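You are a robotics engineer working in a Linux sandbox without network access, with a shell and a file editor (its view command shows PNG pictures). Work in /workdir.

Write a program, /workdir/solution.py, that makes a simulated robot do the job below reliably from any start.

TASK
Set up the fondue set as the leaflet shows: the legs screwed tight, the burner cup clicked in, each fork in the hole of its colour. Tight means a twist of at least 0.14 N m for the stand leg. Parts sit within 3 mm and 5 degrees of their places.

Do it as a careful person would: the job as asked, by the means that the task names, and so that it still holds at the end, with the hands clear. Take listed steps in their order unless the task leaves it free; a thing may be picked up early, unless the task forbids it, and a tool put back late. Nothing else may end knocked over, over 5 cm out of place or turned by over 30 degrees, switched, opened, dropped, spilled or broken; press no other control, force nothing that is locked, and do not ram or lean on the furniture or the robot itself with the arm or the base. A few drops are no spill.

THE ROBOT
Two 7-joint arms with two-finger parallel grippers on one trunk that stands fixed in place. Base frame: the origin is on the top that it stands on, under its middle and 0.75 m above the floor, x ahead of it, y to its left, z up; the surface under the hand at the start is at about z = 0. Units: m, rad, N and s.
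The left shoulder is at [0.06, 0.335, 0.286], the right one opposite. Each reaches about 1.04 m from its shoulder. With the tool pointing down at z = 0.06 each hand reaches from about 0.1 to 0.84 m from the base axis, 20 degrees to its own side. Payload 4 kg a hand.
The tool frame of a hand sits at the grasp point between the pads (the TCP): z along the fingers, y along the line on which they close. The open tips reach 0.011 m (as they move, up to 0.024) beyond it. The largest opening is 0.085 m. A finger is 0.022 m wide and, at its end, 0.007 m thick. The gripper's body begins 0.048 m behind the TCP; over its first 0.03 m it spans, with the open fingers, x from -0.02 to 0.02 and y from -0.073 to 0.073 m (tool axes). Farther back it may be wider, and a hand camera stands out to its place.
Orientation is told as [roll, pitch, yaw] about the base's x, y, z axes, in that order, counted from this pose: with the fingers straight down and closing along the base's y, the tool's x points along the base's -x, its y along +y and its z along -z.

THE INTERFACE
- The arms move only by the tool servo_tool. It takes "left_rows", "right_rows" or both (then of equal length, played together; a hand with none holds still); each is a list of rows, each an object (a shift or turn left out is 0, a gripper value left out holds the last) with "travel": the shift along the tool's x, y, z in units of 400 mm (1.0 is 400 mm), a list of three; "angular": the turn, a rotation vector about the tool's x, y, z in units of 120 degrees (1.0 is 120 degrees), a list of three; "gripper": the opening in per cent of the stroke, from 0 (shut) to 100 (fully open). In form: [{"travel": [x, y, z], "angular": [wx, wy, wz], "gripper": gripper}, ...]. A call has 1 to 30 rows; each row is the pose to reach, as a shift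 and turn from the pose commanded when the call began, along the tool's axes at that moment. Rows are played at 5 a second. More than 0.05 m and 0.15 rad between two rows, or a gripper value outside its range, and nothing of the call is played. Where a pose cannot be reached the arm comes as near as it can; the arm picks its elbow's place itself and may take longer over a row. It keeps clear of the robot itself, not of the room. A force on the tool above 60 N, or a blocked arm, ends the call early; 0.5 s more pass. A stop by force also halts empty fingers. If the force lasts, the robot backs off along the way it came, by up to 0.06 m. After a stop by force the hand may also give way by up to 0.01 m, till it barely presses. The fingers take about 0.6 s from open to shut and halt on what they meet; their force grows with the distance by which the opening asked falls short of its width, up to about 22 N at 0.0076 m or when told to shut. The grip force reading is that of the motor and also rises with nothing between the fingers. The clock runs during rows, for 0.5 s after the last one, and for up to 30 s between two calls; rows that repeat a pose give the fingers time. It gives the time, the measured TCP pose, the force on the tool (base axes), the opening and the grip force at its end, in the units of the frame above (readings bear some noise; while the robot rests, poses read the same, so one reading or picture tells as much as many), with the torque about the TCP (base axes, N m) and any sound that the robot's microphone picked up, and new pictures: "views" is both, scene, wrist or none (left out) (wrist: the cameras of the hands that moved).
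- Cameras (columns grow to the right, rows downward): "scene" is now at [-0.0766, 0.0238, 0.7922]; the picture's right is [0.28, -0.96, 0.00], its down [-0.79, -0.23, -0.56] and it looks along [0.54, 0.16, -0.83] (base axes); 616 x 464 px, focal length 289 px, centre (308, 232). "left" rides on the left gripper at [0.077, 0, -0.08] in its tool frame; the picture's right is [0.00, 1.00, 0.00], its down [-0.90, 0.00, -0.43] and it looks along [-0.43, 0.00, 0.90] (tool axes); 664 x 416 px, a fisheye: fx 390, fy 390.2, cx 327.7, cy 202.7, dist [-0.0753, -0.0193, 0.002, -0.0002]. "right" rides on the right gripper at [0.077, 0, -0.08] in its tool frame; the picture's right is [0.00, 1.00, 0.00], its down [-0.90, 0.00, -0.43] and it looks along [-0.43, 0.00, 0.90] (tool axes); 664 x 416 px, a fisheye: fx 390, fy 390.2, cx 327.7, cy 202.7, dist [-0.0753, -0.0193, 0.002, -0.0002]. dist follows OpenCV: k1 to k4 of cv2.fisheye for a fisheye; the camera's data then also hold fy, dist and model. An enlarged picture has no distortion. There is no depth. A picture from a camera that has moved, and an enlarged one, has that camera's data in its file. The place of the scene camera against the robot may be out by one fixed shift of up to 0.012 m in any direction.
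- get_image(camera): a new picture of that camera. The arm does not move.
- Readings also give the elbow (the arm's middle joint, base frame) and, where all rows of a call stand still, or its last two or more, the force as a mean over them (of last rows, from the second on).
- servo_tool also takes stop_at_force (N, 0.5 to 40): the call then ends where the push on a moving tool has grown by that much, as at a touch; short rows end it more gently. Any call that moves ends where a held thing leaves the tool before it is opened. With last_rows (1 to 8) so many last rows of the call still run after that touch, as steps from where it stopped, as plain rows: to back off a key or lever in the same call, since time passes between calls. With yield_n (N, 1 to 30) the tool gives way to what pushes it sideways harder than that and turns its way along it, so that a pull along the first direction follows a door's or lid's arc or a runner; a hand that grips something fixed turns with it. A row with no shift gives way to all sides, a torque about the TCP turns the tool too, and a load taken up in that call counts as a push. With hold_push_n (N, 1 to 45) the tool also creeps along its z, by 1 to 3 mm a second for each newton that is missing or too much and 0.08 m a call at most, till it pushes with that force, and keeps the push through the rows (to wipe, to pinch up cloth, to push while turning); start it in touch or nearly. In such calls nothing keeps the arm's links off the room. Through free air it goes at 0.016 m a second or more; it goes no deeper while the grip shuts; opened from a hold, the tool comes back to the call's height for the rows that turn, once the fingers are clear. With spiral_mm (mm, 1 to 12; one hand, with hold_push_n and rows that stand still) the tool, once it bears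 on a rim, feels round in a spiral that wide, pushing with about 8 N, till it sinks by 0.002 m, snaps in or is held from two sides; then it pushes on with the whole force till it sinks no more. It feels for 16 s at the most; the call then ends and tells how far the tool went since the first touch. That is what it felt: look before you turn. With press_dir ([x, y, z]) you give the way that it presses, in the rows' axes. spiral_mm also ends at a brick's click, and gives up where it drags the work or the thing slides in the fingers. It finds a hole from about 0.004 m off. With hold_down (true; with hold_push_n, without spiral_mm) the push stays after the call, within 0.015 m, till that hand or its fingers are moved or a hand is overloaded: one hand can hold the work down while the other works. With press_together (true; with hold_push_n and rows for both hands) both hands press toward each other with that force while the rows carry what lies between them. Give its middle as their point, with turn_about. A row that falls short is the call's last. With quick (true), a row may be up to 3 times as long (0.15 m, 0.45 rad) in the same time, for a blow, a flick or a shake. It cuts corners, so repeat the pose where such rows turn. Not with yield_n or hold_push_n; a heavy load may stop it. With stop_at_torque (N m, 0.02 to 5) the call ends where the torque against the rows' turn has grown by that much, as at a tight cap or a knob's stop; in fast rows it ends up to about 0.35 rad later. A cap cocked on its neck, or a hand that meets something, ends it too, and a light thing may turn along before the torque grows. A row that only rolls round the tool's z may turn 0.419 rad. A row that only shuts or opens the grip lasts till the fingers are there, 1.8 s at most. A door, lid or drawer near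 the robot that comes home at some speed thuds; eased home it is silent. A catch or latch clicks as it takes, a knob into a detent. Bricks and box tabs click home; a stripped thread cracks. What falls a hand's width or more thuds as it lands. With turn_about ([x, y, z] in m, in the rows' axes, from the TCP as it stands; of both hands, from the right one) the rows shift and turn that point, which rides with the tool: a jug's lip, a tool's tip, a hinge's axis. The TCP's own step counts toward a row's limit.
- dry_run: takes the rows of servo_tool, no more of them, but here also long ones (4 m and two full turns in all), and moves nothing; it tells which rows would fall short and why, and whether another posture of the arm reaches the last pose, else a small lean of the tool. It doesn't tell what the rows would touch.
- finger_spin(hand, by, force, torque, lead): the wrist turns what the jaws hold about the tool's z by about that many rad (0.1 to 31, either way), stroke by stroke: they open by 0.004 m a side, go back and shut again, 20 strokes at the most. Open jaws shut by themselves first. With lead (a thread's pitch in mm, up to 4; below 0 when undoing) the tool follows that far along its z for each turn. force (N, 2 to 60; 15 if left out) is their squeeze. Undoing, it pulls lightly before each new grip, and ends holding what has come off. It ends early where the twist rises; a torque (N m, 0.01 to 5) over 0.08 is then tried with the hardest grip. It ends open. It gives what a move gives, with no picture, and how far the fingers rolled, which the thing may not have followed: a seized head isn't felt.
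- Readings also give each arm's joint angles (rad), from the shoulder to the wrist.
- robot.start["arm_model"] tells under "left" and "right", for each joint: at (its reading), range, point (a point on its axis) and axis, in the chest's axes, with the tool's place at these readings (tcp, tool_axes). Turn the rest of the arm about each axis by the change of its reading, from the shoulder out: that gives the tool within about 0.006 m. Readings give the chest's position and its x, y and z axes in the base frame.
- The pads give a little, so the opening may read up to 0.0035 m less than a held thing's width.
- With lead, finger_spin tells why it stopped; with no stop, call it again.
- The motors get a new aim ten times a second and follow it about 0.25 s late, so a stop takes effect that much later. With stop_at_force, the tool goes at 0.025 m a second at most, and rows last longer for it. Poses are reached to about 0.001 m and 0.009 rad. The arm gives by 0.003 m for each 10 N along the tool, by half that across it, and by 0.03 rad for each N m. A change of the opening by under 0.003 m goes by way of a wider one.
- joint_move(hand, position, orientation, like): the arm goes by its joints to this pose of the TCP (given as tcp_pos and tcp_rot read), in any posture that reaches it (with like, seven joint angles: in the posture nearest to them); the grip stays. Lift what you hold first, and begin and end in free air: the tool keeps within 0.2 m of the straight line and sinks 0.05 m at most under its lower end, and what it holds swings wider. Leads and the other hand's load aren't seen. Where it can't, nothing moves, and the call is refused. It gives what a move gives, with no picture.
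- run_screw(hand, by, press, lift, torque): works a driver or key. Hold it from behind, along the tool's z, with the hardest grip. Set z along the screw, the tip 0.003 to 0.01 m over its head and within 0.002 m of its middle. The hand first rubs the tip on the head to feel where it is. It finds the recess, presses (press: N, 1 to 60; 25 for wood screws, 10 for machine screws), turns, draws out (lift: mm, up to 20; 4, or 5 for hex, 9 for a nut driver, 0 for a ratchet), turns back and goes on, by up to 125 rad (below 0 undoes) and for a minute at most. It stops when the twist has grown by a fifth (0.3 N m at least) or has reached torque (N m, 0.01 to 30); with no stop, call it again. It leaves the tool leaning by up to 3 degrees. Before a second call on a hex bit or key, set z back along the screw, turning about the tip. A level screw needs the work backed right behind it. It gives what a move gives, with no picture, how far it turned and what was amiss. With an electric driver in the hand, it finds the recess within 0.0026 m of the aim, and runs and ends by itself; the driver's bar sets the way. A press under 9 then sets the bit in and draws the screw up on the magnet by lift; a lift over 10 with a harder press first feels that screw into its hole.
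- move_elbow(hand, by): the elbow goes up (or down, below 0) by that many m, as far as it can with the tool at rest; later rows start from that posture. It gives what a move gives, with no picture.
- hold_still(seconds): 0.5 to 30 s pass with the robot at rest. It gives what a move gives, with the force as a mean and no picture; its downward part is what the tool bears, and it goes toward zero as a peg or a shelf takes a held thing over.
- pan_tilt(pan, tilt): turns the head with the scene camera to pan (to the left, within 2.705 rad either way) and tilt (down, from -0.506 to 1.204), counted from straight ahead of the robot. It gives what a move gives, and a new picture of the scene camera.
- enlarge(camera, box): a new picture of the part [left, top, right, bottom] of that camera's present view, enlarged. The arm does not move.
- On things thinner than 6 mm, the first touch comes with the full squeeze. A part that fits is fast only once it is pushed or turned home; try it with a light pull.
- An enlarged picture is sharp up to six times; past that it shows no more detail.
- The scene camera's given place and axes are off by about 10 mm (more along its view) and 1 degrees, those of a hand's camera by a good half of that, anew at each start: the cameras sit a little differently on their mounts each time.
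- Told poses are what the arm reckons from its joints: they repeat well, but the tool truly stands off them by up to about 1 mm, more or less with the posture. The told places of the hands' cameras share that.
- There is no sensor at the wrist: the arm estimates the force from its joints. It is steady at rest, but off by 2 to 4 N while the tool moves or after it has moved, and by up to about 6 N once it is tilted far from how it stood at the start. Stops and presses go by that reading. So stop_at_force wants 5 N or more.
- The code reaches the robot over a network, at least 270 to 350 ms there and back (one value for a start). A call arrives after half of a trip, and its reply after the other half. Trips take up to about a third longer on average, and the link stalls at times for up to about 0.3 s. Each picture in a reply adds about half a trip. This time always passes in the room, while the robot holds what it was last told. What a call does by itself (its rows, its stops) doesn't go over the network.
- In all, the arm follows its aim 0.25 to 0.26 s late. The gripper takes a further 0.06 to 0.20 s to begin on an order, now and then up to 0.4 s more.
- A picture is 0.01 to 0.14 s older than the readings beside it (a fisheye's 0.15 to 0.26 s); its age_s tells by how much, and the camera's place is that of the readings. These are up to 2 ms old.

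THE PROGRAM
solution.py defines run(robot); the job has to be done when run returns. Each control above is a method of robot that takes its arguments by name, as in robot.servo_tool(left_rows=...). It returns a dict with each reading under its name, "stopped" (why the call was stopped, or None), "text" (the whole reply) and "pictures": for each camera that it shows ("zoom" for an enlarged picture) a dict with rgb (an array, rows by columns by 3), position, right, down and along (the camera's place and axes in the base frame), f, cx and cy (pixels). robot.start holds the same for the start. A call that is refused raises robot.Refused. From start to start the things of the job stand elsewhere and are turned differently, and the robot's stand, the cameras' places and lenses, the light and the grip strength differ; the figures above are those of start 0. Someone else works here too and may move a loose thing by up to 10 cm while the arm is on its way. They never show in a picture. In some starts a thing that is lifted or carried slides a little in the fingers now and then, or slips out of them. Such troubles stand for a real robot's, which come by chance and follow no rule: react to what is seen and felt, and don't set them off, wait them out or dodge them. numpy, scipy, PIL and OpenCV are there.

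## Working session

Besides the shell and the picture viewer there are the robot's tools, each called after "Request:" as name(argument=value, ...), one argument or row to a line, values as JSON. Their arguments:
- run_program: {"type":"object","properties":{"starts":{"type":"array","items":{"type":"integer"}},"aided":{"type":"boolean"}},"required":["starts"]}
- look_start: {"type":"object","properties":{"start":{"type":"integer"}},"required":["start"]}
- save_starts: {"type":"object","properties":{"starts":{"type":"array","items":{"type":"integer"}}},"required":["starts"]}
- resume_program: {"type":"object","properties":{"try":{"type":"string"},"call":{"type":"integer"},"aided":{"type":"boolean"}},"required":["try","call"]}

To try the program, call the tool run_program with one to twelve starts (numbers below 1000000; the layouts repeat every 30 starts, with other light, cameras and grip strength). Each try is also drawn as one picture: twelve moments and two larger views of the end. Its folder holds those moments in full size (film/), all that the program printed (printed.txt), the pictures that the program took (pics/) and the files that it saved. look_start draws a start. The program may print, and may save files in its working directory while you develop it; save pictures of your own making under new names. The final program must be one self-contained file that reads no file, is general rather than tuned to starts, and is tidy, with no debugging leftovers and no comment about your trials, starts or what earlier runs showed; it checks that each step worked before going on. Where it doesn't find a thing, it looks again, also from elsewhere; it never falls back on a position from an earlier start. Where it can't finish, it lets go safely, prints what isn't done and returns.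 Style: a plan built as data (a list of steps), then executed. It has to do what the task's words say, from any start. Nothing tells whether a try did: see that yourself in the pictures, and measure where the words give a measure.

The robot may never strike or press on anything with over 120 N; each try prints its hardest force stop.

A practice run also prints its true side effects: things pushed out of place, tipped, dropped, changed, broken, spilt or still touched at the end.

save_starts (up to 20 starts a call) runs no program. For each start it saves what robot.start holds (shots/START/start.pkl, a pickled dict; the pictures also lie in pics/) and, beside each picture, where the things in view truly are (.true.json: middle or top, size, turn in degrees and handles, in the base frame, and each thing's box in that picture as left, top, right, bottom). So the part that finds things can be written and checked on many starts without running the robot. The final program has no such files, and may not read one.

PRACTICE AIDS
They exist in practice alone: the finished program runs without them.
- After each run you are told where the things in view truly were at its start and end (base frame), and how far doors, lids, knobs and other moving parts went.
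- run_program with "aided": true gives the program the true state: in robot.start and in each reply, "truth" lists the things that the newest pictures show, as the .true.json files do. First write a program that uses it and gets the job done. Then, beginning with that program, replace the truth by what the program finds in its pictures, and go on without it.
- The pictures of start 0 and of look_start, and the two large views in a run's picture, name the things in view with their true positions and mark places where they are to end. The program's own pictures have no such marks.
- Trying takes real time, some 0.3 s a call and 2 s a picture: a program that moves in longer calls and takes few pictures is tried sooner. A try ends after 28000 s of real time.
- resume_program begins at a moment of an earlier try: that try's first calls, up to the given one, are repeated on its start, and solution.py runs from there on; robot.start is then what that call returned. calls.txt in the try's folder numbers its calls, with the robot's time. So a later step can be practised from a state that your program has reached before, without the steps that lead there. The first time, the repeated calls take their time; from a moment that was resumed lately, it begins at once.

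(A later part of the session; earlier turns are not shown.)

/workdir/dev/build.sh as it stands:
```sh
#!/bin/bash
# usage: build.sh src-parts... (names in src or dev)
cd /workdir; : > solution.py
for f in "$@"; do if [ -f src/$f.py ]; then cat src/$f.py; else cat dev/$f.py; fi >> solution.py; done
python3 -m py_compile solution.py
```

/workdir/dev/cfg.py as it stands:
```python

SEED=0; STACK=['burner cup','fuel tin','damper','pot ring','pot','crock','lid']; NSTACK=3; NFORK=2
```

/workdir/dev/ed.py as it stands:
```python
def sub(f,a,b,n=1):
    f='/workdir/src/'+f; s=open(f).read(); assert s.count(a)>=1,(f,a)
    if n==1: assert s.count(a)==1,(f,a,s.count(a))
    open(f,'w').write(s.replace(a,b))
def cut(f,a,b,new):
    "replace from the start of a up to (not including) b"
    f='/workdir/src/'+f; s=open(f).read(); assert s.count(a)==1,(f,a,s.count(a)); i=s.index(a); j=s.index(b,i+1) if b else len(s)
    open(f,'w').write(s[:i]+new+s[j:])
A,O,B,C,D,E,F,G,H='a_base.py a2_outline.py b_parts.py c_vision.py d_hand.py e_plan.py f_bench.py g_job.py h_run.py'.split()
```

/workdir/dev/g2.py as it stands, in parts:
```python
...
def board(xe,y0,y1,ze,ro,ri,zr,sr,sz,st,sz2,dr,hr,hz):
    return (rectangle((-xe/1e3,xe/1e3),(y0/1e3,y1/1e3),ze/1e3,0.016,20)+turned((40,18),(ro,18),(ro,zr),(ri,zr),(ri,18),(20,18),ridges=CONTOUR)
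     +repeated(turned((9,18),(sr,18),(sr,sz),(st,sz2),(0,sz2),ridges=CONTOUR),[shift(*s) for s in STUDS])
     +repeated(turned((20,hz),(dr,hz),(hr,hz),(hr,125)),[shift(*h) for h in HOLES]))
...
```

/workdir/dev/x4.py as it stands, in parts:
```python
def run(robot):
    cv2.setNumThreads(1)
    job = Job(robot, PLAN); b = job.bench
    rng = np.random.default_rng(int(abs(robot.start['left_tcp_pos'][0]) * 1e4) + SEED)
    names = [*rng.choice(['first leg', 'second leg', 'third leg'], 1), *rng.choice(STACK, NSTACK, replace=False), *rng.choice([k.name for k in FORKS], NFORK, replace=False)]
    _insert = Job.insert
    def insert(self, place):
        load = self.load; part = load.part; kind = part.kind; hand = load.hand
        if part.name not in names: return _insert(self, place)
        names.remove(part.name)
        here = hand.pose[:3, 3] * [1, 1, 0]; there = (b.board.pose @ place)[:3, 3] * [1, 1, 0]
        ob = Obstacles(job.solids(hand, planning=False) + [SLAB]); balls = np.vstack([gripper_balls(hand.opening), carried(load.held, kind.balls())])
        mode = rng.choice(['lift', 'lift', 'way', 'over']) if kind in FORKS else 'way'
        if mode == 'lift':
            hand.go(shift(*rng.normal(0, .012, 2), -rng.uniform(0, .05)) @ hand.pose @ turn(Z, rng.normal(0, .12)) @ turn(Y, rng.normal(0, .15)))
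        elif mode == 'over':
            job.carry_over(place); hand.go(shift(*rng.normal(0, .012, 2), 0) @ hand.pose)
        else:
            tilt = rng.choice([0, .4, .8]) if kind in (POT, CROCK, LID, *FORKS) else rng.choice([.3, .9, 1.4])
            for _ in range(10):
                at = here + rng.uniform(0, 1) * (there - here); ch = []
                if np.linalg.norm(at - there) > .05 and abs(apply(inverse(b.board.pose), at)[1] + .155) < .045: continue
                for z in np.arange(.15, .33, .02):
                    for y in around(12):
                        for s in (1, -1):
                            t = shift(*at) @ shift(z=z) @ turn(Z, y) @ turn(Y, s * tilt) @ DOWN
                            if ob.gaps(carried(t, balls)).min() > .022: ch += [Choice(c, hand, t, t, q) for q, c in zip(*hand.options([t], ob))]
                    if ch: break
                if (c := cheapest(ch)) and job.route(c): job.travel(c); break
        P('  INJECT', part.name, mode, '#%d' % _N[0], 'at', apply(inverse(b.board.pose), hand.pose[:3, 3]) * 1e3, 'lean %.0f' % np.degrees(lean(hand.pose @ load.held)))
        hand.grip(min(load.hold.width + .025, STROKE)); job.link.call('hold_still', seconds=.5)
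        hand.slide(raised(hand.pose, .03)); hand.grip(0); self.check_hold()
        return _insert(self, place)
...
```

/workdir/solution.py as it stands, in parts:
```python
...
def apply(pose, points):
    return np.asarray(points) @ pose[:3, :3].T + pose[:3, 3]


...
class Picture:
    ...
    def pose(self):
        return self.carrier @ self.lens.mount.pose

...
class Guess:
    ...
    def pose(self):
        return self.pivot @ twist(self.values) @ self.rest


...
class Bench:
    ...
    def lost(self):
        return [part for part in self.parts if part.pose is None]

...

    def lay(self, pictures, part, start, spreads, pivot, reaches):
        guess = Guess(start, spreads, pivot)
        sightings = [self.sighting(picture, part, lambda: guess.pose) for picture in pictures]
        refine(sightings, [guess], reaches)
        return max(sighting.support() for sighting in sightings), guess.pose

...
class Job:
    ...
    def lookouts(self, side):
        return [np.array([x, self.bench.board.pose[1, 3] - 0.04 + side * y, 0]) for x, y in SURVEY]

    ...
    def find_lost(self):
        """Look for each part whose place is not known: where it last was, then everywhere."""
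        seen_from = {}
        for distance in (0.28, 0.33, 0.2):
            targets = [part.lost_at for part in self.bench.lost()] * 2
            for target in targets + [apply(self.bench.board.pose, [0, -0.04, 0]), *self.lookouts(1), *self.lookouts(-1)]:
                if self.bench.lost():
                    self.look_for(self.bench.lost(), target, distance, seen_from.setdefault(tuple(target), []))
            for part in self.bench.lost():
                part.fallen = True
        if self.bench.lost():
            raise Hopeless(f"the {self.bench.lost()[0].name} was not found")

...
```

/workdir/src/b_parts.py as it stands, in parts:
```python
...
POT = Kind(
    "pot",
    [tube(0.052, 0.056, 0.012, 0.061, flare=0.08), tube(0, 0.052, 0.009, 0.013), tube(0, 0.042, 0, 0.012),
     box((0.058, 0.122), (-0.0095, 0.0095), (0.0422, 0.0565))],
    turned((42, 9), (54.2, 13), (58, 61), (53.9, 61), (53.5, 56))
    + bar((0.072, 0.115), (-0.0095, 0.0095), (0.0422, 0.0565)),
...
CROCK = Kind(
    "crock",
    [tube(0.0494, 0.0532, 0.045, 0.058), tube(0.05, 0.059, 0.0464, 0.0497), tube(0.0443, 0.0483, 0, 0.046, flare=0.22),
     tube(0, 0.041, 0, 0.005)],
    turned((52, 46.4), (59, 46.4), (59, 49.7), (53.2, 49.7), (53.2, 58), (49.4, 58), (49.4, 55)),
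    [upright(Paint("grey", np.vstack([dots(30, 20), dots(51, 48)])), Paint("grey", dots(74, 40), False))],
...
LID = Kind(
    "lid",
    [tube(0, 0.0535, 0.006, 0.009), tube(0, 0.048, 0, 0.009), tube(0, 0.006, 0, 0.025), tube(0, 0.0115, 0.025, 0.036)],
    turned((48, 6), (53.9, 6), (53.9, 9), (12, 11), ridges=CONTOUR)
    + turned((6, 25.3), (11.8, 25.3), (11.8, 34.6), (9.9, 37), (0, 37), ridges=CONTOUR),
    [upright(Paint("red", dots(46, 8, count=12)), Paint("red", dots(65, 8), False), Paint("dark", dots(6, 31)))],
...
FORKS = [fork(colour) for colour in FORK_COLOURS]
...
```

```bash
cd /workdir/dev; cp x4.py x4_old.py
python3 - <<'E'
s=open('x4.py').read()
s=s.replace("mode = rng.choice(['lift', 'lift', 'way', 'over']) if kind in FORKS else 'way'","mode = rng.choice(['lift', 'way', 'over'], p=[.5, .35, .15])")
s=s.replace("tilt = rng.choice([0, .4, .8]) if kind in (POT, CROCK, LID, *FORKS) else rng.choice([.3, .9, 1.4])","tilt = rng.uniform(.1, .5)")
s=s.replace("names = [*rng.choice(['first leg', 'second leg', 'third leg'], 1), *rng.choice(STACK","names = [*rng.choice(['first leg', 'second leg', 'third leg'], int(rng.random() < .3)), *rng.choice(STACK")
open('x4.py','w').write(s)
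E
echo "
SEED=7; STACK=['burner cup','fuel tin','damper','pot ring','pot','crock','lid']; NSTACK=3; NFORK=1" > cfg.py
cat logger.py; awk 'length>120{print FILENAME": "FNR": "length}' ../src/*.py
```

```text
import pickle, time, os, builtins
np.set_printoptions(precision=1,suppress=True,linewidth=220,floatmode='fixed')
_OUT=open(os.environ.get('OUTTXT','out.txt'),'w',buffering=1); _LOG=open(os.environ.get('CALLS','calls.pk'),'wb'); _N=[0]; TRUTH={}; SUP=[]; JOB=[]
def P(*a): builtins.print(*a,file=_OUT)
def print(*a): P('!!',*a); builtins.print(*a)
_call=Link.call
def _logged(self,control,**k):
    if not _N[0]: pickle.dump({a:(v if a!='pictures' else {c:{x:y for x,y in p.items() if x!='rgb'} for c,p in v.items()}) for a,v in self.robot.start.items()},_LOG)
    _N[0]+=1
    try: r=_call(self,control,**k)
    except Setback as e: P(' #',_N[0],'REFUSED',str(e)[:200]); pickle.dump((_N[0],control,k,str(e)),_LOG); raise
    rec={a:v for a,v in r.items() if a not in('pictures','arm_model')}
    rec['cams']={c:{a:v for a,v in p.items() if a!='rgb'} for c,p in r.get('pictures',{}).items()}
    pickle.dump((_N[0],control,k,rec),_LOG); _LOG.flush()
    if 'truth' in r and r.get('pictures'): TRUTH['now']=r['truth']
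    keep=[l.replace('the force on the tool changed by as much as was asked','force').split('; the commanded')[0][:170] for l in r['text'].split('\n') if l and not l.startswith(('left_','right_','chest','head','clock')) and 'joints allow' not in l and ' times' not in l]
    if keep and control not in('get_image','enlarge'): P(' #',_N[0],control,r.get('clock'),' | '.join(keep))
    return r
Link.call=_logged
_TN={'leg':'stand leg','damper':'burner damper','pot':'fondue pot','crock':'dip crock','lid':'fondue lid'}
def cmp(kind,pose):
    if pose is None: return 'None'
    b=kind.balls()[:,:3]; c=(b.max(0)+b.min(0))/2
    if kind in FORKS: c=np.array([0,0,.0885])
    name=_TN.get(kind.name,kind.name.replace(' fork',' fondue fork'))
    ts=[t for t in TRUTH.get('now') or [] if t['name']==name]
    if not ts: return ''
    cs=[apply(pose@turn(Z,a),c) for a in (around(3) if kind is RING else [0])]
    t,c=min(((t,c) for t in ts for c in cs),key=lambda tc:np.linalg.norm(tc[0]['centre']-tc[1]))
    return 'err %s lean %.1f/%s'%((c-t['centre'])*1e3,np.degrees(lean(pose)),t['tilt'])+(' yaw %.1f/%s'%(np.degrees(heading(pose[:,0])),t['yaw']) if kind.period else '')
def _tw(a,b): return untwist(inverse(a)@b)*[1e3,1e3,1e3,57.3,57.3,57.3] if a is not None and b is not None else None
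_sup=Sighting.support
def _s(self): v=_sup(self); SUP.append('%.2f/%d'%(v,len(self.rows))); return v
Sighting.support=_s
_CASES=open(os.environ.get('CASES','cases.pk'),'wb')
_look=Lens.look
def _l(self,*a,**k):
    p=_look(self,*a,**k); p.n=_N[0]; return p
Lens.look=_l
def _enc(x):
    if isinstance(x,Picture): return ('pic',getattr(x,'n',0),x.lens.name,x.carrier,x.opening,x.lens.mount.values.copy(),x.lens.wood,[(f.pose,f.half,f.ring,f.flare,f.skin) for f in x.fingers])
    if isinstance(x,Part): return ('part',x.name)
    if isinstance(x,list): return [_enc(y) for y in x]
    return x
def _case(name,b,a):
    pickle.dump((name,_N[0],[(p.name,p.pose,p.sure,p.lost_at,p.fitted,p.fallen) for p in [b.board,b.leaflet,*b.parts]],_enc(list(a)),TRUTH.get('now')),_CASES); _CASES.flush()
def wrap(cls,name,show):
    f=getattr(cls,name)
    def g(self,*a,**k):
        if cls is Bench: _case(name,self,a)
        n=len(SUP); before=show(self,a,None,None); r=f(self,*a,**k)
        t=show(self,a,r,before)
        if t: P('  ',name,'#%d'%_N[0],t,' '.join(SUP[n:][-4:]))
        del SUP[n:]; return r
    setattr(cls,name,g)
wrap(Bench,'calibrate',lambda s,a,r,b:1 if b is None else f'{r} {untwist(s.board.pose)[[0,1,5]]*1e3}')
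wrap(Bench,'in_hand',lambda s,a,r,b:1 if b is None else f'{_tw(a[2],r)} '+(cmp(a[1].kind,a[0][0].carrier@r) if r is not None else ''))
wrap(Bench,'track_board',lambda s,a,r,b:[s.board.pose] if b is None else f'{_tw(b[0],r)}')
wrap(Bench,'pinpoint',lambda s,a,r,b:[a[1].pose] if b is None else f'{r} {_tw(b[0],a[1].pose)} {cmp(a[1].kind,a[1].pose)}')
wrap(Bench,'review',lambda s,a,r,b:[{p:p.pose for p in s.parts}] if b is None else f'{a[1].sure:.2f} {cmp(a[1].kind,a[1].pose)} '+' '.join(f'[{p.name} MOVED {None if p.pose is None else (p.pose-q)[:3,3]*1e3}]' for p,q in b[0].items() if q is not None and (p.pose is None or np.linalg.norm((p.pose-q)[:3,3])>.006)))
wrap(Bench,'search',lambda s,a,r,b:[[p for p in a[1] if p.pose is None]] if b is None else b[0] and f'found {[p.name for p in b[0] if p.pose is not None]}'[:100])
_ref=refine; LAST=[]
def refine(s,g,*a): _ref(s,g,*a); LAST[:]=[s,g]
wrap(Bench,'sits',lambda s,a,r,b:1 if b is None else f'{r} {LAST[1][0].values*[1e3,1e3,1e3,57.3,57.3,57.3]} {cmp(a[1].kind,LAST[1][0].pose)}')
wrap(Bench,'read_holes',lambda s,a,r,b:1 if b is None else f'{r} '+' '.join('%s:%.0f'%(k.name[:3],v[0]*1e3) for k,v in s.holes.items()))
def _legs():
    return ' '.join('%s %s z%.1f'%(t['name'][-4:],t['yaw'],t['centre'][2]*1e3) for t in TRUTH.get('now') or [] if t['name'] in('stand leg','fondue base'))
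wrap(Job,'confirm',lambda s,a,r,b:1 if b is None else (_legs() if a[1].kind is LEG else ''))
wrap(Job,'cheapest_grasp',lambda s,a,r,b:[time.process_time()] if b is None else (f'{r.hand.name} cost {r.cost:.1f} tilt {np.pi-lean(r.tool):.2f}' if r else 'NONE')+' cpu %.1f'%(time.process_time()-b[0]))
_gr=Hand.grip
def _g(self,o):
    r=_gr(self,o)
    if self.reading('grasp_force')>3 and abs(self.opening-FOOT.width)<.003: P('   grip #%d %.4f -> %.4f %.1f N'%(_N[0],o,self.opening,self.reading('grasp_force')))
    return r
Hand.grip=_g
wrap(Job,'lower',lambda s,a,r,b:1 if b is None else f'short {r*1e3:.1f} F {s.load.hand.reading("wrist_force")}')
wrap(Job,'choose_carry',lambda s,a,r,b:[time.process_time()] if b is None else (f'{r.hand.name} cost {r.cost:.1f} tilt {np.pi-lean(r.tool):.2f} at {a[0].pose[:3,3]*1e3}' if r else 'NONE')+' cpu %.1f'%(time.process_time()-b[0]))
_do=Job.do
def _d(self,step):
    JOB[:]=[self]; P('==',step.text,'#%d'%_N[0],'t',self.link.readings['clock'],'cpu %.0f'%time.process_time())
    try: return _do(self,step)
    except Hopeless: raise
    except Exception:
        import traceback; P(traceback.format_exc()); raise
Job.do=_d
_nip=Job.nip
def _n(self,hand,part,squeeze):
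    O=[]; sl=hand.slide
    def s2(*a,**k):
        O.append('%.1f/%.2f'%(hand.opening*1e3,hand.reading('ft_torque')[2])); return sl(*a,**k)
    hand.slide=s2
    try: r=_nip(self,hand,part,squeeze)
    finally: del hand.slide
    p=hand.pose[:2,3]; tr=sorted([(np.linalg.norm(p-t['centre'][:2]),t['yaw']) for t in self.link.readings.get('truth') or [] if t['name']=='stand leg'])
    P('   nip #%d'%_N[0],r,' '.join(O),'yaw',tr[0][1] if tr else None,'elbow',hand.reading('elbow')*1e3); return r
Job.nip=_n
wrap(Bench,'locate',lambda s,a,r,b:[time.process_time(),a[1].sure] if b is None else f'{a[1].name} search {b[1]:.2f} -> {a[1].sure:.2f} {cmp(a[1].kind,a[1].pose)} at {None if a[1].pose is None else apply(inverse(s.board.pose),a[1].middle())*1e3} cpu {time.process_time()-b[0]:.0f}')
wrap(Job,'take',lambda s,a,r,b:1 if b is None else a[0].fallen and 'hold %d opening %.1f slant %.2f'%([id(x) for x in [a[0].kind.hold,*a[0].kind.spares]].index(id(s.load.hold)),r.opening*1e3,np.arccos(np.clip(-s.load.held[2,2],-1,1))))
wrap(Job,'choose_spot',lambda s,a,r,b:1 if b is None else 'lean %.0f tool %.2f at %s'%(np.degrees(lean(r.tool@s.load.held)),np.pi-lean(r.tool),r.tool[:3,3]*1e3))
_wo=way_out
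def way_out(*a): r=_wo(*a); P('   way_out',r*1e3); return r
../src/g_job.py: 151: 121
```

```bash
cd /workdir/dev; cat > /tmp/x.py <<'E'
from ed import *
sub(G,"""            targets = [part.lost_at for part in self.bench.lost()] * 2
            for target in targets + [apply(self.bench.board.pose, [0, -0.04, 0]), *self.lookouts(1), *self.lookouts(-1)]:
""","""            everywhere = [apply(self.bench.board.pose, [0, -0.04, 0]), *self.lookouts(1), *self.lookouts(-1)]
            for target in [part.lost_at for part in self.bench.lost()] * 2 + everywhere:
""")
sub(F,"""    def lay(self, pictures, part, start, spreads, pivot, reaches):
""","""    def lay(self, pictures, part, start, spreads, pivot, reaches):
        \"\"\"Refine one guess of a part's pose. Returns how well it then fits the best picture, and the pose.\"\"\"
""")
E
PYTHONPATH=.:$PYTHONPATH python3 /tmp/x.py
./build.sh a_base a2_outline b_parts c_vision d_hand e_plan f_bench g_job logger h_run cfg x4; python3 -c "import ast;ast.parse(open('/workdir/solution.py').read())"; tail -5 ../solution.py; ls ../runs | sed 's/_start.*//' | uniq -c | tail -5; ls ../runs | grep 028
```

```text
            if not step.part: return
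            broken |= step.kind not in FORKS; part = job.parts[step.part]; part.fallen = False; part.fitted = True; job.banned.clear()
            if part.pose is None: part.pose = shift(5, 5)
            job.steps = [s for s in job.steps if s.part != step.part and not (broken and s.kind is LID)]
    P('END')
     12 024
     12 025
     12 026
      2 027
     12 028
028_start0
028_start10
028_start13
028_start16
028_start19
028_start2
028_start22
028_start27
028_start3
028_start5
028_start7
028_start8
```

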